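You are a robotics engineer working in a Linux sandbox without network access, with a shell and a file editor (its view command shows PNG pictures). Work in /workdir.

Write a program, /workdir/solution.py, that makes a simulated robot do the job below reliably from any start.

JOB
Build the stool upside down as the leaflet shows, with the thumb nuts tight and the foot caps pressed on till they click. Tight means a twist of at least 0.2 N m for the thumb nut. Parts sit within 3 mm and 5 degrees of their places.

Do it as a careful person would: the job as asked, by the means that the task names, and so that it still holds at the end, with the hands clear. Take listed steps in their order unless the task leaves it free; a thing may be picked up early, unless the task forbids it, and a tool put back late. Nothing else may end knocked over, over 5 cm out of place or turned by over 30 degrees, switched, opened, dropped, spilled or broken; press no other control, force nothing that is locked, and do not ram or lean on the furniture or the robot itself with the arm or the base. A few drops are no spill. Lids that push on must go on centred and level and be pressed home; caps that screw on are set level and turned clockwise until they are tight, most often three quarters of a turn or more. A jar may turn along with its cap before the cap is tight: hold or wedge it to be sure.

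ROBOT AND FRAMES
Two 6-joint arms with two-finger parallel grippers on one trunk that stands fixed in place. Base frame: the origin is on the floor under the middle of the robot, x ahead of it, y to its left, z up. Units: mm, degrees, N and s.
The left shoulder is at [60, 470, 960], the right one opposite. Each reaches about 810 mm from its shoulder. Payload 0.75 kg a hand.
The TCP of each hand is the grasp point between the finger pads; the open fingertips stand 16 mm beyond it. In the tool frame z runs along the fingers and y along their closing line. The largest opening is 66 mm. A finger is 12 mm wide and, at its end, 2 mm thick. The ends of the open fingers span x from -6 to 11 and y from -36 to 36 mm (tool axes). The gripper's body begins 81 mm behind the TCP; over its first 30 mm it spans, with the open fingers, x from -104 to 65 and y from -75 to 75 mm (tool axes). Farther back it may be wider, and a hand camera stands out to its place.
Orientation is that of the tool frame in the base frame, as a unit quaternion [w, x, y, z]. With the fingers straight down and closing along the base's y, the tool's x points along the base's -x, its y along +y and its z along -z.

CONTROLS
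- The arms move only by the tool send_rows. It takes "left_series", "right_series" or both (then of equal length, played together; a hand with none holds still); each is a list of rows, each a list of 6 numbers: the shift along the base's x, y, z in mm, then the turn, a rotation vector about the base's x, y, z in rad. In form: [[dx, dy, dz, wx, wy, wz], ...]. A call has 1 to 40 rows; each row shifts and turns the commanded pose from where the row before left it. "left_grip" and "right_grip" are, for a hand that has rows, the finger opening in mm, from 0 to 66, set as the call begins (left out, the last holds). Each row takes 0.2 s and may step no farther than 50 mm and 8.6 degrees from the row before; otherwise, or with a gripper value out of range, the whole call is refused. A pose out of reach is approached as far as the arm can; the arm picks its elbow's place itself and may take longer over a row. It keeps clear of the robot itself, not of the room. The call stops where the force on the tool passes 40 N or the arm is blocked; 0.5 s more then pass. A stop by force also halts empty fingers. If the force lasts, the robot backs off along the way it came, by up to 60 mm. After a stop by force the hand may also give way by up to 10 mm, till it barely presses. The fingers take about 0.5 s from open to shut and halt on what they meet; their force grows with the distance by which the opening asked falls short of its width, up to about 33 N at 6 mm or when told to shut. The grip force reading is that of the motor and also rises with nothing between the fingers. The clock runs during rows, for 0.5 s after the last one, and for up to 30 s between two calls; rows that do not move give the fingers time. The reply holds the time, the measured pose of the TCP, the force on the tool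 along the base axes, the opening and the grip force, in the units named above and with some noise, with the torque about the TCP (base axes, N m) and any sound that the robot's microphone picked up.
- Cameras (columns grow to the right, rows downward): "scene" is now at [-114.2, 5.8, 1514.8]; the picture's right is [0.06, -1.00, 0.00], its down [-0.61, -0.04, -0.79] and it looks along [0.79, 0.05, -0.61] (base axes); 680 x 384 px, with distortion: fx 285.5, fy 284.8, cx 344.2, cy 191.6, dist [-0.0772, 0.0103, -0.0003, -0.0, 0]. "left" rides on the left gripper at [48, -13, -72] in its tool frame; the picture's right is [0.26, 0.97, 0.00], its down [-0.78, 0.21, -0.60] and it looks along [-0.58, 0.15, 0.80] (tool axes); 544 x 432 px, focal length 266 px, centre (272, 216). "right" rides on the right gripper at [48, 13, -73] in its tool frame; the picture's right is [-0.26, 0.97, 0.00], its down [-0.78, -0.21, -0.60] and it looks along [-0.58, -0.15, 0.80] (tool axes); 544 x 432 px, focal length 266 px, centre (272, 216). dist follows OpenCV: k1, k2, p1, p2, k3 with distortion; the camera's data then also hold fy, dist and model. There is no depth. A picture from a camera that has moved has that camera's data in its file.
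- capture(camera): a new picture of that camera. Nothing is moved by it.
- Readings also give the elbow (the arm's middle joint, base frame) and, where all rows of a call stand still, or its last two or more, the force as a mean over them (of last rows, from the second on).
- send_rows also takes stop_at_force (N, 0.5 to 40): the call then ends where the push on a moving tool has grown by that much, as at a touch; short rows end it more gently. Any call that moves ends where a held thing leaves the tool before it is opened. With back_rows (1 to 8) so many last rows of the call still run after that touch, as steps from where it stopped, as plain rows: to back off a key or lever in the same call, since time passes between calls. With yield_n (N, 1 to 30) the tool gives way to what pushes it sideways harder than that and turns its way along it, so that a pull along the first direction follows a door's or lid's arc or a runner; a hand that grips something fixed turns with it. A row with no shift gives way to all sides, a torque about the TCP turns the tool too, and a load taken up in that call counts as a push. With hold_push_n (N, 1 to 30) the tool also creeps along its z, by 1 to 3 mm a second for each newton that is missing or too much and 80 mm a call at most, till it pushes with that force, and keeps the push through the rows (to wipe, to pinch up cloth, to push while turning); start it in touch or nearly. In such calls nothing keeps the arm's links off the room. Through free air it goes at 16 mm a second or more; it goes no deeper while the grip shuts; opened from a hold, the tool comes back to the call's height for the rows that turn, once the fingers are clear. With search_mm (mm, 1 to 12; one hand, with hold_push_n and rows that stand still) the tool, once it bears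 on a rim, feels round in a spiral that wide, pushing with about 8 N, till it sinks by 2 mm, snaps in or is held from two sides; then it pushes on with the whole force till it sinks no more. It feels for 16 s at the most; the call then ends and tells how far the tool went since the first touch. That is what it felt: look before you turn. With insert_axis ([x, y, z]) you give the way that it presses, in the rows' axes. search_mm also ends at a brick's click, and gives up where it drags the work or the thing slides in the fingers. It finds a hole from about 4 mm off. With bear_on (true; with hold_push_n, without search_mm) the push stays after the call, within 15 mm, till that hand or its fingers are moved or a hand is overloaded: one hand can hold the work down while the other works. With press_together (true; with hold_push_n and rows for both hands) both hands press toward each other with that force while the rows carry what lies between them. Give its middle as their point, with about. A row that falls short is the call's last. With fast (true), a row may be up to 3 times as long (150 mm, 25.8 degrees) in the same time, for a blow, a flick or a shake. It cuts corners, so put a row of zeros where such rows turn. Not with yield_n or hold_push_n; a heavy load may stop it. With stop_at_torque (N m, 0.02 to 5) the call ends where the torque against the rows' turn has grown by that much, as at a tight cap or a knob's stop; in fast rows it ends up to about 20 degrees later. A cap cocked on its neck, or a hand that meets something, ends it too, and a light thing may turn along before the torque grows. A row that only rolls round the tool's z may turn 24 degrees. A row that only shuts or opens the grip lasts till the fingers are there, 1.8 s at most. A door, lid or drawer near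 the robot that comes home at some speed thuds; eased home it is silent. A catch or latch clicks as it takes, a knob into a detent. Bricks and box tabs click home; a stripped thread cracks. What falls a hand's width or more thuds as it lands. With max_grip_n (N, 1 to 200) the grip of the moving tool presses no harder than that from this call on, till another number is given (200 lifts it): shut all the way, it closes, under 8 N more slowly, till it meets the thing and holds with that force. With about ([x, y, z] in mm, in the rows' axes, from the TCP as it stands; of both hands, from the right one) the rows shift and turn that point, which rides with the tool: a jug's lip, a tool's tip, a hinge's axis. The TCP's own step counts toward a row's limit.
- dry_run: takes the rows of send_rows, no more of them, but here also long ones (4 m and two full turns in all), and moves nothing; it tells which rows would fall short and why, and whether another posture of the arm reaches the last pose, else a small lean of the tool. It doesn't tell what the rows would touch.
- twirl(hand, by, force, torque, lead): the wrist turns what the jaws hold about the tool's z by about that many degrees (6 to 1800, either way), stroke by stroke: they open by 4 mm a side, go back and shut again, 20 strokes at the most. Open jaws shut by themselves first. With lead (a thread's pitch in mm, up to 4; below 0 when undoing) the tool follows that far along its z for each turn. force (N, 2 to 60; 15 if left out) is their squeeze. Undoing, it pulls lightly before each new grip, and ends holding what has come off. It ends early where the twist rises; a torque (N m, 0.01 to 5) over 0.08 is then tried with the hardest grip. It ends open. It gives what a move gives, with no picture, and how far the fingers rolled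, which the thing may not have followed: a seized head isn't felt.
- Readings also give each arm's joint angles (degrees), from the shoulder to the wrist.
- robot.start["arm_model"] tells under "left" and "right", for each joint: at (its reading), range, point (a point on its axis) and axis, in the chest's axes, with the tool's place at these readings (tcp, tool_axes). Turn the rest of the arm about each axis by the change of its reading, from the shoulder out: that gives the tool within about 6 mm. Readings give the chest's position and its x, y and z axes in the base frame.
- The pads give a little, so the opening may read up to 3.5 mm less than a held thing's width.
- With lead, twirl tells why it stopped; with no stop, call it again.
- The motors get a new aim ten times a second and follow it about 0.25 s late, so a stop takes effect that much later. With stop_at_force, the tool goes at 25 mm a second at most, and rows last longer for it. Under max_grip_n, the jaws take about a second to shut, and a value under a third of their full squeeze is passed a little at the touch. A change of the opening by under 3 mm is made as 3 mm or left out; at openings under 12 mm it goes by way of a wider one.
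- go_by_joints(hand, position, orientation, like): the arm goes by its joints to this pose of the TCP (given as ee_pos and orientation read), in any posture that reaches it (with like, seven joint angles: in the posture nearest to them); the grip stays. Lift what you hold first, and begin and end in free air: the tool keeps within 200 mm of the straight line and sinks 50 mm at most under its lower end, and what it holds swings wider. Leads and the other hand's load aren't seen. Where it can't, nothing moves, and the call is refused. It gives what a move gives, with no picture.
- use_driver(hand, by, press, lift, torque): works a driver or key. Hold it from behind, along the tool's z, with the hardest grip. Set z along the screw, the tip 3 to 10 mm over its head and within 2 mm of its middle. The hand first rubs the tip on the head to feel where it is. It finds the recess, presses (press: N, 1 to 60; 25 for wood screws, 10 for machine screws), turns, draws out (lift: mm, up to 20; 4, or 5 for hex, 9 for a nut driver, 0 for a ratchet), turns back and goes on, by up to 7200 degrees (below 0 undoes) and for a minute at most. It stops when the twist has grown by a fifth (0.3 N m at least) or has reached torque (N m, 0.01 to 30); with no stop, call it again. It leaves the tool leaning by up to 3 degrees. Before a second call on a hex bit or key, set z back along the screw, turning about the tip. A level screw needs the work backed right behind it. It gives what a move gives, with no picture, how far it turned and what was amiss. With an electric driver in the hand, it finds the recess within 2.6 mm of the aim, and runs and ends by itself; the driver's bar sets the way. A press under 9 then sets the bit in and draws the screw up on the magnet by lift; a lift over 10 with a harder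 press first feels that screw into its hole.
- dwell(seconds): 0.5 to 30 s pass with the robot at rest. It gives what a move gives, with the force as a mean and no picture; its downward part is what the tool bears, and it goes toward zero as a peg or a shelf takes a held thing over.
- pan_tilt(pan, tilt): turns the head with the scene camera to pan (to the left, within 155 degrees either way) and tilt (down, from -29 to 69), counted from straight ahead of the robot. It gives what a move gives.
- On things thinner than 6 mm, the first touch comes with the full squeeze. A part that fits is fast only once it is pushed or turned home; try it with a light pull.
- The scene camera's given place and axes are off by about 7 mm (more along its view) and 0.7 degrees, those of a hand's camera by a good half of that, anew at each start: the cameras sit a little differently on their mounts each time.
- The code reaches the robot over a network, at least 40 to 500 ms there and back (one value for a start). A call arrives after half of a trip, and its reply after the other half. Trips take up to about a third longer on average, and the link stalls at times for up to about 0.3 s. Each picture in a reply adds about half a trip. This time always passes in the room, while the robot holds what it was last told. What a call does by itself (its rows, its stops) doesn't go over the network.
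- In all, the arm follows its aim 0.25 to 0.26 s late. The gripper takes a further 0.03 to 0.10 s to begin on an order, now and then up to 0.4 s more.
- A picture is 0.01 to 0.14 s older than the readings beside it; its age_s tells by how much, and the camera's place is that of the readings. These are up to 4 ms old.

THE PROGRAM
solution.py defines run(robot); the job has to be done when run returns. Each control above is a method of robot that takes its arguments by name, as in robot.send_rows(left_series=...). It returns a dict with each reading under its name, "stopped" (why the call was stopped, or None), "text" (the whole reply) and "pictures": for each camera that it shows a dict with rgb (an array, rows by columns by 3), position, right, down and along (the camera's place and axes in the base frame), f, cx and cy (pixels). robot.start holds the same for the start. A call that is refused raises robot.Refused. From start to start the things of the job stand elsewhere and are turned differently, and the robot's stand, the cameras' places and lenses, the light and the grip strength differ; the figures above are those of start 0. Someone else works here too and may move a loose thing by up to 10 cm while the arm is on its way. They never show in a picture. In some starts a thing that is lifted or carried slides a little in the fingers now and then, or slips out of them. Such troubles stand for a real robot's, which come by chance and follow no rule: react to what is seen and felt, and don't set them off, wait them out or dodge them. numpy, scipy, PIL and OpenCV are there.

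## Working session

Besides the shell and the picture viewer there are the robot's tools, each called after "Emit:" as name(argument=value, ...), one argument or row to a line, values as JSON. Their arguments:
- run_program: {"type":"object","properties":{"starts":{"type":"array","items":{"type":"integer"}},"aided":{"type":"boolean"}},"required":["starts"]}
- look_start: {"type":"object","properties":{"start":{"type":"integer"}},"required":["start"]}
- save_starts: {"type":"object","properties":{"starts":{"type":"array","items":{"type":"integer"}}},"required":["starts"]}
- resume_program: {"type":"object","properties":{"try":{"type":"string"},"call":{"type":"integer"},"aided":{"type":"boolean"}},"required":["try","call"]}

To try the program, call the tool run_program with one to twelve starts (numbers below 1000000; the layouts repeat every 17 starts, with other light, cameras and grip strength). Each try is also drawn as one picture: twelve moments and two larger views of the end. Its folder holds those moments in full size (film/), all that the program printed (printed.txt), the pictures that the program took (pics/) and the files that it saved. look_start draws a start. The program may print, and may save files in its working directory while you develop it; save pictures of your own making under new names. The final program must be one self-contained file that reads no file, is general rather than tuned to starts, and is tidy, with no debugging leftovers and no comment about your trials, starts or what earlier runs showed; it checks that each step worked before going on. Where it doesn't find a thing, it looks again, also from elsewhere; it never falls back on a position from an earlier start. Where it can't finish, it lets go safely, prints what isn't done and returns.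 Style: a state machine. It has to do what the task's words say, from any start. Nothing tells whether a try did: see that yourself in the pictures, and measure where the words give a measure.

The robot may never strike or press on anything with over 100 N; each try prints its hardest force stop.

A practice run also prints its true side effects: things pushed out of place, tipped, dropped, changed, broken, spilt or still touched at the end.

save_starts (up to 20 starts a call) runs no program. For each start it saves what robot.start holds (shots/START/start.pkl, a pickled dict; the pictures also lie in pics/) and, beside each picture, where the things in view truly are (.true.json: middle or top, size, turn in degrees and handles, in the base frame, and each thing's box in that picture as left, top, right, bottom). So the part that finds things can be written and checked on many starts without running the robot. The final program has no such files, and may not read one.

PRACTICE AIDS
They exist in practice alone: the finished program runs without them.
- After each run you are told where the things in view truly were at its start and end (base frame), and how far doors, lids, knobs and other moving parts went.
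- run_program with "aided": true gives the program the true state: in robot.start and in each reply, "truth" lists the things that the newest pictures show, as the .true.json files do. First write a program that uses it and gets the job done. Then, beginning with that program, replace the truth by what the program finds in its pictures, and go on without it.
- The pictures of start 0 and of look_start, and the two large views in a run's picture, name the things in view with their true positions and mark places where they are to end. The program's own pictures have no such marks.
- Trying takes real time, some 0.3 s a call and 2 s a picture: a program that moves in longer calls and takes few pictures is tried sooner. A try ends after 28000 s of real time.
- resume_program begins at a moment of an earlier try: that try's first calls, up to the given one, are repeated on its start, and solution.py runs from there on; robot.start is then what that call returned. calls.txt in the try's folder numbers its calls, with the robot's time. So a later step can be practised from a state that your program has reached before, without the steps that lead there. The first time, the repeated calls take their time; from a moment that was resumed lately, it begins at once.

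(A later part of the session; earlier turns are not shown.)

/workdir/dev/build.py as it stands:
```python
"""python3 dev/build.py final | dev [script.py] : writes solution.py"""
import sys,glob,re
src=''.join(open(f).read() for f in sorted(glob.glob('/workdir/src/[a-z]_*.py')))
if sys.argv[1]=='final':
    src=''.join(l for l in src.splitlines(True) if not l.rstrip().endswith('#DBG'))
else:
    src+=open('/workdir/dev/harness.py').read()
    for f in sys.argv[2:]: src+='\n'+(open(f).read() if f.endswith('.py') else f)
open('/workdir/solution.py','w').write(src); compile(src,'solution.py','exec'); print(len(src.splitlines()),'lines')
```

```bash
cd /workdir && wc -l src/*.py dev/harness.py dev/build.py dev/t8.py && cat src/a_geom.py src/b_pic.py
```

```text
   204 src/a_geom.py
   107 src/b_pic.py
    73 src/c_fit.py
    66 src/d_kin.py
    70 src/e_parts.py
   142 src/f_belief.py
   111 src/f_find.py
   216 src/g_arm.py
   209 src/h_world.py
   142 src/i_room.py
   203 src/j_cell.py
   242 src/k_plan.py
   398 src/l_job.py
    61 dev/harness.py
     9 dev/build.py
    61 dev/t8.py
  2314 total
import contextlib
import enum
import itertools
import math

import cv2
import numpy as np
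from scipy import linalg, ndimage, optimize
from scipy.spatial.transform import Rotation

X, Y, Z = np.eye(3)
TABLE_Z = 740.0


class Upset(Exception):
    """Something has not gone as planned."""


# ---------------------------------------------------------------- geometry

def unit(v):
    return v / np.maximum(np.linalg.norm(v, axis=-1, keepdims=True), 1e-12)


def turn(vector):
    return Rotation.from_rotvec(vector).as_matrix()


def turn_of(matrix):
    return Rotation.from_matrix(matrix).as_rotvec()


def wrap(degrees, period=360.0):
    return (degrees + period / 2) % period - period / 2


def heading(v):
    return np.degrees(np.arctan2(v[..., 1], v[..., 0]))


def sigmoid(x):
    return 0.5 + 0.5 * np.tanh(x / 2)


def about(axis, degrees):
    """A turn, or an array of turns, about the x (0), y (1) or z (2) axis."""
    angle = np.radians(degrees)
    i, j = (axis + 1) % 3, (axis + 2) % 3
    r = np.zeros(np.shape(angle) + (3, 3))
    r[..., axis, axis] = 1
    r[..., i, i] = r[..., j, j] = np.cos(angle)
    r[..., j, i] = np.sin(angle)
    r[..., i, j] = -r[..., j, i]
    return r


def beyond(value, limit, scale):
    """A cost that is nil up to the limit and grows with the square of the excess."""
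    return np.square(np.maximum((value - limit) / scale, 0))


class Pose:
    """A rigid placement, or an array of them: axes as the columns of r, origin at t."""

    def __init__(self, r=None, t=(0, 0, 0)):
        self.r = np.eye(3) if r is None else np.array(r, float)
        self.t = np.array(t, float)

    @staticmethod
    def flat(x, y, z, yaw=0.0):
        return Pose(about(2, yaw), (x, y, z))

    def __mul__(self, other):
        return Pose(self.r @ other.r, (self.r @ other.t[..., None])[..., 0] + self.t)

    def __call__(self, points):
        points = np.asarray(points, float)
        return points @ self.r.swapaxes(-1, -2) + (self.t[..., None, :] if points.ndim > 1 else self.t)

    def __getitem__(self, index):
        return Pose(self.r[index], np.broadcast_to(self.t, self.r.shape[:-1])[index])

    @property
    def inv(self):
        return Pose(self.r.swapaxes(-1, -2), -(self.t[..., None, :] @ self.r)[..., 0, :])

    @property
    def yaw(self):
        return heading(self.r[..., 0])

    @property
    def lean(self):
        return np.degrees(np.arccos(np.clip(self.r[..., 2, 2], -1, 1)))

    def shifted(self, shift):
        return Pose(self.r, self.t + shift)

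    def nudged(self, twist):
        """Shifted and turned about its own origin, along the parent's axes."""
        return Pose(turn(twist[3:]) @ self.r, self.t + twist[:3])

    def minus(self, other):
        return np.r_[self.t - other.t, turn_of(self.r @ other.r.T)]


# ---------------------------------------------------------------- shapes

def circle(radius, centre=(0, 0), sides=32):
    a = np.arange(sides) * 2 * np.pi / sides
    return np.c_[np.cos(a), np.sin(a)] * radius * (1 + 3.3 / sides ** 2) + centre


def oblong(x0, x1, y0, y1):
    return np.array([[x0, y0], [x1, y0], [x1, y1], [x0, y1]], float)


def rounded_square(half, radius, steps=5):
    corners = []
    for k in range(4):
        a = np.radians(90 * k + np.linspace(0, 90, steps))
        centre = (half - radius) * np.sign([np.cos(a[1]), np.sin(a[1])])
        corners.append(centre + radius * np.c_[np.cos(a), np.sin(a)])
    return np.vstack(corners)


def along(outline, z, count):
    """Points spread evenly along a closed outline, at this height."""
    closed = np.vstack([outline, outline[:1]])
    way = np.r_[0, np.cumsum(np.linalg.norm(np.diff(closed, axis=0), axis=1))]
    marks = (np.arange(count) + 0.5) * way[-1] / count
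    return np.c_[np.interp(marks, way, closed[:, 0]), np.interp(marks, way, closed[:, 1]), np.full(count, z)]


def grid(*axes):
    return np.array(list(itertools.product(*axes)), float)


class Solid:
    """A convex solid made of like outlines stacked along z."""

    def __init__(self, levels, paint, creases=False):
        self.paint = paint
        v = np.array([np.c_[ring, np.full(len(ring), z)] for ring, z in levels])
        m, n, _ = v.shape
        ahead = np.roll(v, -1, axis=1)
        sides = unit(np.cross(ahead[:-1] - v[:-1], v[1:] - v[:-1])).reshape(-1, 3)
        self.normals = np.vstack([sides, -Z, Z])
        self.offsets = np.r_[np.sum(sides * v[:-1].reshape(-1, 3), 1), -v[0, 0, 2], v[-1, 0, 2]]
        face = np.arange((m - 1) * n).reshape(m - 1, n)
        below = np.vstack([np.full(n, face.size), face])
        above = np.vstack([face, np.full(n, face.size + 1)])
        self.starts = np.vstack([v.reshape(-1, 3), v[:-1].reshape(-1, 3)])
        self.ends = np.vstack([ahead.reshape(-1, 3), v[1:].reshape(-1, 3)])
        self.left = np.r_[below.ravel(), np.roll(face, 1, axis=1).ravel()]
        self.right = np.r_[above.ravel(), face.ravel()]
        bend = np.sum(self.normals[self.left] * self.normals[self.right], 1)
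        self.sharp = (bend < 0.5) & creases
        self.corners = v.reshape(-1, 3)
        self.centre = self.corners.mean(0)
        self.radius = np.linalg.norm(self.corners - self.centre, axis=1).max()

    def edges(self, eye):
        """Edges that face the eye: their numbers, and whether each is an outline."""
        facing = self.normals @ eye > self.offsets
        outline = facing[self.left] != facing[self.right]
        index = np.flatnonzero(outline | (self.sharp & facing[self.left]))
        return index, outline[index]

    def hides(self, points, eye, grow=-0.15):
        """Which of the points it hides from the eye."""
        rays = eye - points
        along = np.clip(np.sum((self.centre - points) * rays, 1) / np.sum(rays ** 2, 1), 0, 1)
        gap = np.linalg.norm(points + along[:, None] * rays - self.centre, axis=1)
        near = np.flatnonzero(gap < self.radius + abs(grow))
        room = self.offsets + grow - points[near] @ self.normals.T
        rate = rays[near] @ self.normals.T
        cut = room / np.where(abs(rate) < 1e-9, 1e-9, rate)
        first = np.where(rate <= -1e-9, cut, 0).max(1, initial=0)
        last = np.where(rate > -1e-9, cut, 1).min(1, initial=1)
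        hidden = np.zeros(len(points), bool)
        hidden[near] = first < last
        return hidden


class Hole:
    """The upper rim of a hole."""

    def __init__(self, centre, radius, paint):
        self.paint = paint
        self.centre = np.array(centre, float)
        self.starts = np.c_[circle(radius, centre[:2]), np.full(32, centre[2])]
        self.ends = np.roll(self.starts, -1, axis=0)

    def edges(self, eye):
        count = len(self.starts) if eye[2] > self.centre[2] else 0
        return np.arange(count), np.zeros(count, bool)


def turned(profile, paint, centre=(0, 0), sides=32, creases=False):
    return Solid([(circle(r, centre, sides), z) for r, z in profile], paint, creases)


def prism(outline, z0, z1, paint, creases=True):
    return Solid([(outline, z0), (outline, z1)], paint, creases)


# ---------------------------------------------------------------- pictures

TABLE_CHROMA = np.array([-0.17, -0.10])


class Picture:
    """A pinhole picture, with the likelihood of each material at each pixel."""

    def __init__(self, data, cast=None):
        self.f = float(data["f"])
        self.centre = np.array([data["cx"], data["cy"]]) - 0.5
        axes = np.array([data["right"], data["down"], data["along"]], float).T
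        self.given = Pose(Rotation.from_matrix(axes).as_matrix(), data["position"])
        self.pose = self.given
        rgb = np.asarray(data["rgb"])
        self.size = np.array(rgb.shape[1::-1])
        if data.get("dist") is not None:
            lens = np.array([[self.f, 0, self.centre[0]], [0, data.get("fy", self.f), self.centre[1]], [0, 0, 1]])
            ideal = lens.copy()
            ideal[1, 1] = self.f
            rgb = cv2.undistort(rgb, lens, np.asarray(data["dist"], float), None, ideal)
        self.rgb = rgb.astype(np.float32)
        self.smooth = cv2.GaussianBlur(self.rgb, (0, 0), 0.6)
        self.blocked, self.claimed = np.zeros((2,) + rgb.shape[:2], np.uint8)
        self._sort_colours(cast)

    def _sort_colours(self, cast):
        soft = cv2.GaussianBlur(self.rgb, (0, 0), 0.9) + 4
        chroma = np.log(soft[..., [0, 2]] / soft[..., 1:2])
        self.grey = soft.mean(2)
        guess = TABLE_CHROMA + ((0.0, -0.09) if cast is None else cast)
        lit = (self.grey > 45) & (chroma[..., 0] < guess[0] + 0.09)
        greens = chroma[lit & (np.linalg.norm(chroma - guess, axis=2) < 0.17)]
        self.cast = guess - TABLE_CHROMA
        if len(greens) > 4000:
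            guess = np.median(greens, 0)
            self.cast = np.median(greens[np.linalg.norm(greens - guess, axis=1) < 0.07], 0) - TABLE_CHROMA
        red, blue = np.moveaxis(chroma - self.cast.astype(np.float32), 2, 0)
        green = sigmoid((-red - 0.075) / 0.02)
        self.bluish = blue > 0.08
        wood = sigmoid((red - 0.10) / 0.025) * sigmoid((red + 0.52 * blue) / 0.018)
        gold = sigmoid((-blue - 0.17) / 0.03) * sigmoid((red + 0.03) / 0.025) * (1 - wood)
        neutral = np.clip(1 - green - wood - gold, 0, 1)
        self.level = float(np.percentile(self.grey[green > 0.5], 70)) if np.sum(green > 0.5) > 4000 else 110.0
        light = np.clip(np.log(4 * self.grey / self.level) / 1.5, 0, 1)
        hued = np.maximum(green, (wood + gold) * sigmoid((self.grey - 24) / 2))
        self.paint = {"green": green, "wood": wood, "gold": gold, "steel": neutral * (0.3 + 0.7 * light),
                      "black": (1 - hued) * (1 - 0.5 * light ** 2), "dark": -np.log(self.grey) / 1.2}

    def project(self, points, pose=None):
        seen = (pose or self.pose).inv(points)
        return seen[..., :2] / np.maximum(seen[..., 2:], 1e-3) * self.f + self.centre

    def rays(self, pixels):
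        flat = (np.asarray(pixels, float) - self.centre) / self.f
        return np.concatenate([flat, np.ones_like(flat[..., :1])], -1) @ self.pose.r.T

    def on_level(self, pixels, z):
        rays = self.rays(pixels)
        return self.pose.t + rays * ((z - self.pose.t[2]) / np.minimum(rays[..., 2:], -1e-3))

    def shows(self, pixels, margin=3):
        inside = np.all((pixels > margin) & (pixels < self.size - 1 - margin), -1)
        return inside & (read_at(self.blocked, pixels) == 0)

    def cover(self, mask, corners, margin=2):
        """Marks in the mask what a convex thing with these corners covers."""
        seen = self.pose.inv(corners)
        if np.sum(seen[:, 2] > 5) < 3:
            return
        seen[:, 2] = np.maximum(seen[:, 2], 5)
        hull = cv2.convexHull(np.clip(self.project(self.pose(seen)), -2e4, 2e4).round().astype(np.int32))
        cv2.fillConvexPoly(mask, hull, 1)
        cv2.polylines(mask, [hull], True, 1, 2 * margin + 1)

    def seek(self, pixels, normals, outline, paint, reach):
        """How far along each normal the edge lies, and how far that is to be trusted."""
        steps = np.arange(-reach - 4, reach + 4.01, 0.5)
        line = pixels[:, None] + steps[None, :, None] * normals[:, None]
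        across = normals[:, None, ::-1] * (0.9, -0.9)
        colour = sum(read_at(self.smooth, line + k * across) for k in (-1, 0, 1)) / 3
        slope = np.linalg.norm(np.gradient(colour, 0.5, axis=1), axis=2)
        strength = slope / np.sqrt(colour.mean(2) + 20)
        inner = np.cumsum(read_at(self.paint[paint], line), 1)
        drop = np.zeros_like(inner)
        drop[:, 6:-6] = (2 * inner[:, 6:-6] - inner[:, :-12] - inner[:, 12:]) / 6
        peak = (slope >= np.roll(slope, 1, 1)) & (slope > np.roll(slope, -1, 1)) & (abs(steps) <= reach)
        clear = strength / (strength + 0.8)
        merit = np.where(outline[:, None], np.clip(drop - 0.12, 0, 0.6) / 0.6 * np.sqrt(clear), 0.7 * clear * (strength > 0.3))
        merit = merit * peak * (1 - 0.5 * (steps / reach) ** 2)
        best = np.clip(merit.argmax(1), 2, len(steps) - 3)
        rows = np.arange(len(pixels))
        before, top, after = (slope[rows, best + k] for k in (-2, 0, 2))
        shift = steps[best] + np.clip(0.5 * (after - before) / np.maximum(2 * top - before - after, 1e-6), -0.5, 0.5)
        usable = self.shows(pixels + normals * shift[:, None])
        return shift, merit[rows, best] * usable


def read_at(image, pixels):
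    flat = np.asarray(pixels, np.float32).reshape(-1, 2)
    count = len(flat)
    padded = np.zeros((count // 1024 + 1, 1024, 2), np.float32)
    padded.reshape(-1, 2)[:count] = flat
    values = cv2.remap(image, padded, None, cv2.INTER_LINEAR, borderMode=cv2.BORDER_REPLICATE)
    return values.reshape((-1,) + image.shape[2:])[:count].reshape(np.shape(pixels)[:-1] + image.shape[2:])
```

```bash
cd /workdir && cat src/l_job.py
```

```text
# ---------------------------------------------------------------- the job

SURVEY_VIEWS = [(290, 440, 1020, -15, 0), (430, 470, 1000, 15, 0), (420, 240, 1000, -30, 10), (290, 130, 1020, -15, 0)]
HOLD, AXIS = Pose(None, GRIP), Pose(None, GRIP * Z)
TIGHT, NUT_TRAVEL = 0.32, 6.0
MOST_UPSETS, MOST_MOVES, MOST_PULLS, MOST_STROKES = 30, 70, 12, 70


class State(enum.Enum):
    SURVEY, CHOOSE, SEARCH, DRAW_SEAT, PICK, SET_DOWN, FIT, CHECK, TIGHTEN, PRESS, REGROUP, DONE, GIVE_UP = range(13)


class Slot:
    """A place on the stool that wants a part."""

    def __init__(self, kind, x, y, z, yaw=0.0):
        self.kind, self.pose = kind, Pose.flat(x, y, z, yaw)
        self.thing, self.fast = None, kind not in (NUT, CAP)

    def holds(self, thing, seat):
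        """Whether the thing sits here as it should; a nut or a cap may still have some way to go."""
        off = (seat.place * self.pose).inv * thing.place
        aside, most_lean = (4.5, 7) if self.kind is CAP else (2.6, {WASHER: 6, NUT: 7}.get(self.kind, 2))
        return (thing.kind is self.kind and np.linalg.norm(off.t[:2]) < aside and off.lean < most_lean
                and -2.5 < off.t[2] < {NUT: NUT_TRAVEL + 2, CAP: 12}.get(self.kind, 1.8)
                and (not self.kind.period or abs(wrap(off.yaw, self.kind.period)) < (8 if self.kind is CAP else 2.5)))


def stool_slots(grain):
    """The leaflet's steps in their order. The straps run along the wood's grain."""
    strap, washer, nut = np.cumsum([SEAT_TOP + PLATE_TOP, STRAP_TOP, WASHER_TOP])
    return [*(Slot(LEG, *corner * POST_AT, SEAT_TOP, 90 * k) for k, corner in enumerate(CORNERS)),
            *(Slot(STRAP, 0, at, strap) if grain > 0 else Slot(STRAP, at, 0, strap, 90) for at in (-STUD_AT, STUD_AT)),
            *(Slot(WASHER, *corner * STUD_AT, washer) for corner in CORNERS),
            *(Slot(NUT, *corner * STUD_AT, nut) for corner in CORNERS),
            *(Slot(CAP, *corner * POST_AT, SEAT_TOP + POST_TOP - CAP_DEPTH) for corner in CORNERS)]


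class Job:
    """The state machine: each state does one thing, checks it and names the next state."""

    def __init__(self, robot):
        self.cell = Cell(robot)
        self.world, self.belief, self.arms = self.cell.world, self.cell.belief, self.cell.arms
        self.planner = self.move = self.slot = self.last_seen = None
        self.slots = []
        self.upsets = self.moves = self.pulls = 0
        self.state = State.SURVEY

    def run(self):
        while self.state not in (State.DONE, State.GIVE_UP):
            save_state(self, self.state.name)  #DBG
            try:
                self.state = getattr(self, self.state.name.lower())()
            except (Upset, self.cell.robot.Refused) as upset:
                dbg("UPSET", self.state.name, repr(upset))  #DBG
                self.upsets += 1
                self.planner and self.planner.shun(self.move, self.state is State.PICK)
                self.state = State.REGROUP if self.upsets < MOST_UPSETS else State.GIVE_UP
        self.finish()

    # states

    def survey(self):
        cell = self.cell
        for arm in self.arms:
            arm.find_mount(Picture(cell.robot.start["pictures"][arm.name]))
            cell.aim_anew(arm, arm.q + (0, -2, 0, 0, 2, 0))
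        for arm in self.arms:
            cell.park(arm)
        cell.overlook()
        for arm, (x, y, z, yaw, tilt) in itertools.product(self.arms, SURVEY_VIEWS):
            cell.travel(arm, Pose(about(2, yaw * arm.side) @ about(1, -tilt) @ DOWN, (x, y * arm.side, z)))
            cell.look(arm, 620)
        if self.world.seat is None:
            raise Upset("the seat is not in sight")
        self.planner, self.slots = Planner(self.world, self.arms, cell.robot.start), stool_slots(self.world.grain)
        return State.CHOOSE

    def choose(self):
        world, self.move = self.world, None
        for slot, thing in itertools.product(self.slots, world.things):
            if slot.thing is None and thing.loose and slot.holds(thing, world.seat):
                slot.thing, thing.loose = thing, False
        self.slot = next((slot for slot in self.slots if slot.thing and not slot.fast), None)
        if self.slot:
            return State.TIGHTEN if self.slot.kind is NUT else State.PRESS
        kind = next((slot.kind for slot in self.slots if slot.thing is None), None)
        if kind is None:
            return State.DONE
        if self.moves > MOST_MOVES:
            return State.GIVE_UP
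        if {kind, LEG} & set(world.short_of()):
            return State.SEARCH
        if self.pulls < MOST_PULLS and not any(slot.thing for slot in self.slots) and self.planner.stud_reach(np.zeros(3)) > NUT_REACH:
            return State.DRAW_SEAT
        things, slots = [t for t in world.of(kind) if t.loose], [s for s in self.slots if s.kind is kind and s.thing is None]
        self.move = self.planner.next_move(things, slots)
        return State.PICK

    def search(self):
        """Looks where the missing thing was last seen, at dark spots in the head's picture, then all over the table."""
        cell, world = self.cell, self.world
        wanted = {LEG, next(slot.kind for slot in self.slots if slot.thing is None)}
        for arm in self.arms:
            cell.park(arm)
        picture = cell.overlook()
        claim(picture, [t for t in world.things if t.kind is not SEAT])
        hints = [p.t for p in spot(picture, NUT, WORK_AREA, TABLE_Z, 0.5) if world.inside_table(p.t) > 8][:6]
        near = world.seat.place.t if self.last_seen is None else self.last_seen
        sweep = sorted((p for p in grid(range(290, 900, 130), range(-650, 651, 130), [TABLE_Z]) if world.inside_table(p) > 0),
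                       key=lambda p: np.linalg.norm(p - near))
        eyes = []
        for point in [near * (1, 1, 0) + TABLE_Z * Z + (0, 0, SEAT_TOP), *hints, *sweep]:
            if not wanted & set(world.short_of()):
                return State.CHOOSE
            self._look_at(point, eyes)
        return State.GIVE_UP if wanted & set(world.short_of()) else State.CHOOSE

    def draw_seat(self):
        """Draws the seat nearer by a stud, a little at a time and by the stud that keeps it from turning."""
        cell, seat, planner = self.cell, self.world.seat, self.planner
        shift, in_the_way = planner.seat_shift()
        dbg("  seat at", seat.place.t, "%.1f" % seat.place.yaw, "reach %.0f" % planner.stud_reach(np.zeros(3)), "shift", shift, [t.kind.name for t in in_the_way])  #DBG
        if in_the_way:
            self.move = planner.to_spot(in_the_way[0], keep_out=lambda p, room: planner.swept_gap(p[None], 1.2 * shift) < room + 25)
            return State.PICK
        if not shift.any():
            self.pulls = MOST_PULLS
            return State.CHOOSE
        self.pulls += 1
        levers = STUDS @ seat.place.r.T
        turned = wrap(seat.place.yaw, 90)
        leading = np.argsort(-levers @ shift)[:2]
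        stud = STUDS[min(leading, key=lambda k: np.cross(levers[k], shift)[2] * turned)]
        self.move = planner.stud_pinch(stud)
        arm, handling = self.move.arm, HANDLING[SEAT]
        self._close_in(self.move)
        if abs(arm.width - handling.width) > 2.5:
            raise Upset("missed the stud")
        before = arm.place
        pull = unit(shift) * (1.25 * min(np.linalg.norm(shift), 22 + 5 * abs(turned), 42) + 5)
        cell.line(arm, before.shifted(pull), 6, free=False)
        cell.aim_anew(arm)
        moved = (arm.place(GRIP) - before(GRIP)) * (1, 1, 0)
        spin = np.cross(seat.place.r @ stud, moved)[2] / 22000
        seat.pose = seat.pose.nudged(np.r_[moved - np.cross(spin * Z, seat.place.r @ stud), 0, 0, spin])
        self.belief.loosen(seat, spread((2, 2, 0), 0, 3), seat.pose(stud))
        self._withdraw(arm, handling)
        cell.look(arm)
        return State.CHOOSE

    def pick(self):
        cell, move = self.cell, self.move
        if move.cost > WORST_COST:
            return State.GIVE_UP
        arm, thing, handling = move.arm, move.thing, HANDLING[move.thing.kind]
        dbg("PICK", thing.kind.name, thing.place.t, arm.name, "cost %.1f" % move.cost, "tilt %.0f" % (180 - move.grasp.lean), "to", move.goal.t, "slot" if move.slot else "spot")  #DBG
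        self.moves += 1
        self.last_seen = thing.place(thing.kind.middle)
        self._close_in(move)
        if abs(arm.width - handling.width) > 2.5:
            self.belief.loosen(thing, spread((3, 3, 0.5), 0, 5))
            raise Upset("missed the " + thing.kind.name)
        pose = arm.place.inv * thing.place
        pose = pose.shifted(-Y * pose(move.grasp(GRIP) * (thing.kind is LEG, thing.kind is LEG, 1))[1])
        self.belief.hand_over(thing, arm, pose, spread((1, 0.3, 1), 1.5), GRIP)
        thing.loose, arm.held = False, thing
        arm.load, arm.load_at = handling.weight, pose((22, 22, 30) if thing.kind is LEG else thing.kind.middle)
        cell.line(arm, arm.place.shifted((handling.entry + 22) * Z), 10)
        self._look_at_held(arm)
        return State.FIT if move.slot else State.SET_DOWN

    def set_down(self):
        cell, move = self.cell, self.move
        arm, thing = move.arm, move.thing
        cell.travel(arm, move.goal.shifted(28 * Z) * thing.pose.inv)
        self._look_at_held(arm)
        cell.line(arm, move.goal.shifted(6 * Z) * thing.pose.inv, 8)
        with contextlib.suppress(Upset):
            cell.lower(arm, thing.pose, move.goal, 2.5)
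        self._let_go(arm)
        self.world.lay(thing, Pose.flat(*thing.place.t[:2], move.goal.t[2], thing.place.yaw), spread((2, 2, 0.2), 0.1, 2))
        thing.loose = True
        self._withdraw(arm, HANDLING[thing.kind])
        cell.look(arm)
        return State.CHOOSE

    def fit(self):
        cell, move, seat = self.cell, self.move, self.world.seat
        arm, thing, kind, handling = move.arm, move.thing, move.thing.kind, HANDLING[move.thing.kind]
        mouth = Pose(None, PLATE_HOLE * (kind is LEG))
        base, local = seat, move.slot.pose * Pose(about(2, move.turn))
        if kind is CAP:
            base = min(self.world.of(LEG), key=lambda leg: np.linalg.norm((leg.place.t - move.goal.t)[:2]))
            local = Pose.flat(0, 0, POST_TOP - CAP_DEPTH, 90 * round((move.goal.yaw - base.place.yaw) / 90))
            self.belief.loosen(base, spread((0.4, 0.4, 0.1), 0.2))

        def goal(height):
            return (base.place * local * mouth).shifted(height * Z)

        self.belief.loosen(seat, spread((0.7, 0.7, 0), 0, 0.2))
        cell.travel(arm, goal(handling.entry + 26) * (thing.pose * mouth).inv)
        for _ in range(2):
            self._look_at_held(arm)
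            cell.line(arm, goal(handling.entry + 7) * (thing.pose * mouth).inv, 8)
            self._look_at_held(arm)
            cell.settle(arm, thing.pose * mouth, goal(handling.entry + 6), spread((2, 2, 3), 2 if kind in (WASHER, NUT) else 0.8,
                                                                                  0.6 if kind.period else 9), 3)
            self._look_at_held(arm)
            if cell.feel_in(arm, thing.pose * mouth, goal(handling.entry - 0.5)):
                break
            cell.line(arm, arm.place.shifted(22 * Z), 8)
        else:
            raise Upset("the %s does not go on" % kind.name)
        rest, press = {LEG: (0, 4), STRAP: (0, 2.5), WASHER: (3.5, 0), NUT: (NUT_TRAVEL, 0), CAP: (1, 0)}[kind]
        with contextlib.suppress(Upset):
            cell.lower(arm, thing.pose * mouth, goal(rest), press)
            if kind is CAP:
                move.slot.fast = self._press_home(arm, thing.pose((0, 0, CAP_TOP / 2)))
        self._let_go(arm)
        self.belief.hand_over(thing, seat, seat.place.inv * base.place * local.shifted(NUT_TRAVEL * Z * (kind is NUT)),
                              spread((0.8, 0.8, 2.5), 1.5))
        self._withdraw(arm, handling)
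        return State.CHECK

    def check(self):
        move, seat = self.move, self.world.seat
        thing, eyes = move.thing, [move.arm.camera.place.t]
        support = self.cell.look(move.arm).get(thing, 0)
        dbg("CHECK", thing.kind.name, "%.2f" % support, D(thing.place.minus(move.goal)))  #DBG
        while (support < 0.45 or not move.slot.holds(thing, seat)) and len(eyes) < 3:
            self.belief.loosen(thing, spread((1, 1, 3), 2))
            support = self._look_at(thing.place(thing.kind.middle * (1, 1, 0)), eyes).get(thing, 0)
            dbg("CHECK again", thing.kind.name, "%.2f" % support, D(thing.place.minus(move.goal)))  #DBG
        if support < 0.35:
            self.last_seen = thing.place.t
            self.world.forget(thing)
        thing.loose = True
        if not (support >= 0.35 and move.slot.holds(thing, seat)):
            move.slot.fast = move.slot.kind not in (NUT, CAP)
            raise Upset("the %s does not sit right" % thing.kind.name)
        return State.CHOOSE

    def tighten(self):
        """Turns the nut clockwise, stroke by stroke, till it is down and bears the twist."""
        cell, slot, seat = self.cell, self.slot, self.world.seat
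        nut, opening = slot.thing, HANDLING[NUT].opening
        arm, middle, angle = self.planner.strokes(nut)

        def goal(back=0):
            height = np.clip((seat.place.inv * nut.place).t[2] - slot.pose.t[2], 0, NUT_TRAVEL)
            return (seat.place * slot.pose)((0, 0, height + 12)) - back * middle.r[:, 2]

        cell.travel(arm, Pose(middle.r, goal(45)) * AXIS.inv, opening)
        cell.look(arm)
        cell.line(arm, Pose(middle.r, goal()) * AXIS.inv, 10)
        self._roll(arm, -angle / 2, opening)
        start = middle.r @ about(2, -angle / 2)
        for stroke in range(MOST_STROKES):
            if stroke % 4 == 0:
                self.belief.loosen(nut, spread((0.1, 0.1, 0.7), 0.2))
                cell.look(arm, 250)
            cell.settle(arm, AXIS, Pose(start, goal()), spread((1.5, 1.5, 2), 2.5, 4), 2)
            turned, twist = self._roll(arm, angle, 0, stop_at_torque=0.25)
            gripped = abs(arm.width - HANDLING[NUT].width) < 3.5
            dbg("STROKE", stroke, "turned %.0f twist %.2f width %.1f" % (turned, twist, arm.width), "nut z %.1f" % nut.pose.t[2])  #DBG
            if not gripped:
                raise Upset("lost the nut")
            nut.pose = nut.pose.shifted(-min(turned / 360, max(nut.pose.t[2] - slot.pose.t[2], 0)) * Z)
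            if twist > TIGHT and nut.pose.t[2] - slot.pose.t[2] < 1.2:
                break
            self._roll(arm, -turned, opening)
        else:
            raise Upset("the nut does not come tight")
        slot.fast = True
        cell.aim_anew(arm)
        self._withdraw(arm, HANDLING[NUT])
        return State.CHOOSE

    def press(self):
        raise NotImplementedError

    def regroup(self):
        """After an upset: puts down what is held, or takes the empty hand out of the way."""
        cell = self.cell
        for arm in self.arms:
            thing = arm.held
            if thing and abs(arm.width - HANDLING[thing.kind].width) < 4:
                self._rise(arm, HANDLING[thing.kind].entry + 10 if arm.place(GRIP)[2] < 1000 else 0)
                self.move = self.planner.put_away(arm)
                return State.SET_DOWN
            if thing:
                self.last_seen = thing.place(thing.kind.middle)
                self.world.forget(thing)
                arm.held, arm.load = None, 0.0
            if not arm.parked:
                cell.aim_anew(arm)
                cell.grip(arm, max(arm.width + 12, 32) if arm.width < 30 else arm.width)
                self._rise(arm, 45)
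                cell.look(arm)
        return State.CHOOSE if self.planner else State.SURVEY

    def finish(self):
        for arm in self.arms:
            with contextlib.suppress(Upset, self.cell.robot.Refused):
                self.cell.park(arm)
        undone = [slot.kind.name for slot in self.slots if not (slot.thing and slot.fast)] if self.slots else ["everything"]
        print("The stool is built." if not undone else "Not done: " + ", ".join(undone) + ".")

    # parts of states

    def _rise(self, arm, height):
        for shift in (height * Z, -height * arm.place.r[:, 2]):
            with contextlib.suppress(Upset):
                return self.cell.line(arm, arm.place.shifted(shift), 10, free=False)

    def _look_at(self, point, eyes):
        view = self.planner.view(point, eyes)
        if view.cost > 20:
            eyes.append(point)
            return {}
        self.cell.travel(view.arm, view.goal, 66)
        eyes.append(view.arm.camera.place.t)
        return self.cell.look(view.arm, 480)

    def _close_in(self, move):
        """Brings the open fingers round the thing, looking on the way, and shuts them."""
        cell, arm, thing, kind, handling = self.cell, move.arm, move.thing, move.thing.kind, HANDLING[move.thing.kind]
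        planned, flat = thing.place, kind is WASHER and self.world.lies_flat(thing)
        grasp, frame = move.grasp, HOLD
        if flat:
            frame = Pose(None, GRIP + (np.clip(-12 * grasp.r[2, 0], -3.5, 3.5), 0, 2.3))
            grasp = Pose(grasp.r) * frame.inv

        def tool(back):
            return thing.place * grasp * Pose(None, -back * Z)

        cell.travel(arm, tool(handling.standoff), handling.opening)
        self.belief.loosen(thing, spread((1.5, 1.5, 0.1), 0, 1.5 if kind.period else 0))
        for back in (0.4 * handling.standoff, 4 if flat else 0):
            support = cell.look(arm).get(thing, 0)
            off = thing.place.minus(planned)
            if thing not in self.world.things or thing.kind is not kind or np.linalg.norm(off[:3]) > 14 or abs(off[5]) > 0.25:
                self.move = None
                raise Upset("the %s is not where it was" % kind.name)
            if support < kind.least_support:
                self.belief.loosen(thing, spread((4, 4, 0.5), 0, 5))
                raise Upset("the %s is not seen clearly" % kind.name)
            cell.line(arm, tool(back), 12)
        cell.look(arm)
        across = 0.7 if kind is WASHER else 1.0
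        cell.settle(arm, frame, tool(3 if flat else 0) * frame, spread((across, across, 1.5 if flat else across), 1.5, 1 if kind.period else 5))
        if flat:
            cell.lower(arm, frame, tool(0) * frame, 2.0)
        cell.grip(arm, 0)
        dbg("  gripped", kind.name, arm.width, arm.squeeze, D((arm.place * frame).minus(tool(0) * frame)))  #DBG

    def _look_at_held(self, arm):
        thing = arm.held
        if abs(arm.width - HANDLING[thing.kind].width) > 4:
            raise Upset("dropped the " + thing.kind.name)
        self.cell.look(arm)

    def _let_go(self, arm):
        thing, arm.held, arm.load = arm.held, None, 0.0
        self.cell.aim_anew(arm)
        self.cell.grip(arm, HANDLING[thing.kind].opening)

    def _withdraw(self, arm, handling):
        if arm.width < handling.opening - 3:
            self.cell.grip(arm, handling.opening)
        self.cell.line(arm, arm.place * Pose(None, -handling.standoff * Z), 14)

    def _press_home(self, arm, point):
        """Presses ever harder till the cap clicks. Tells whether it did."""
        self.cell.heard = ""
        for force in (12, 18, 24, 30):
            self.cell.push(arm, point, force)
            dbg("  pushed", force, arm.force, arm.place(point), self.cell.heard)  #DBG
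            if "snap" in self.cell.heard or "click" in self.cell.heard:
                return True
        return False

    def _roll(self, arm, angle, grip, **options):
        """Sets the fingers, then rolls the hand. Returns how far it rolled and the twist against it at the end."""
        axis, count, before = Links(arm.shoulder, arm.aim).tool.r[:, 2], int(abs(angle) / 22) + 1, arm.q[5]
        arm.aim = arm.aim + (0, 0, 0, 0, 0, angle)
        reply = self.cell.play(arm, [[0.0] * 6] * 3 + [[0, 0, 0, *(axis * math.radians(angle / count)).tolist()]] * count, grip, **options)
        return arm.q[5] - before, -np.dot(reply[arm.name + "_wrist_torque"], axis)


def run(robot):
    robot = Tap(robot)  #DBG
    if RESUME: return resume(robot)  #DBG
    Job(robot).run()
```

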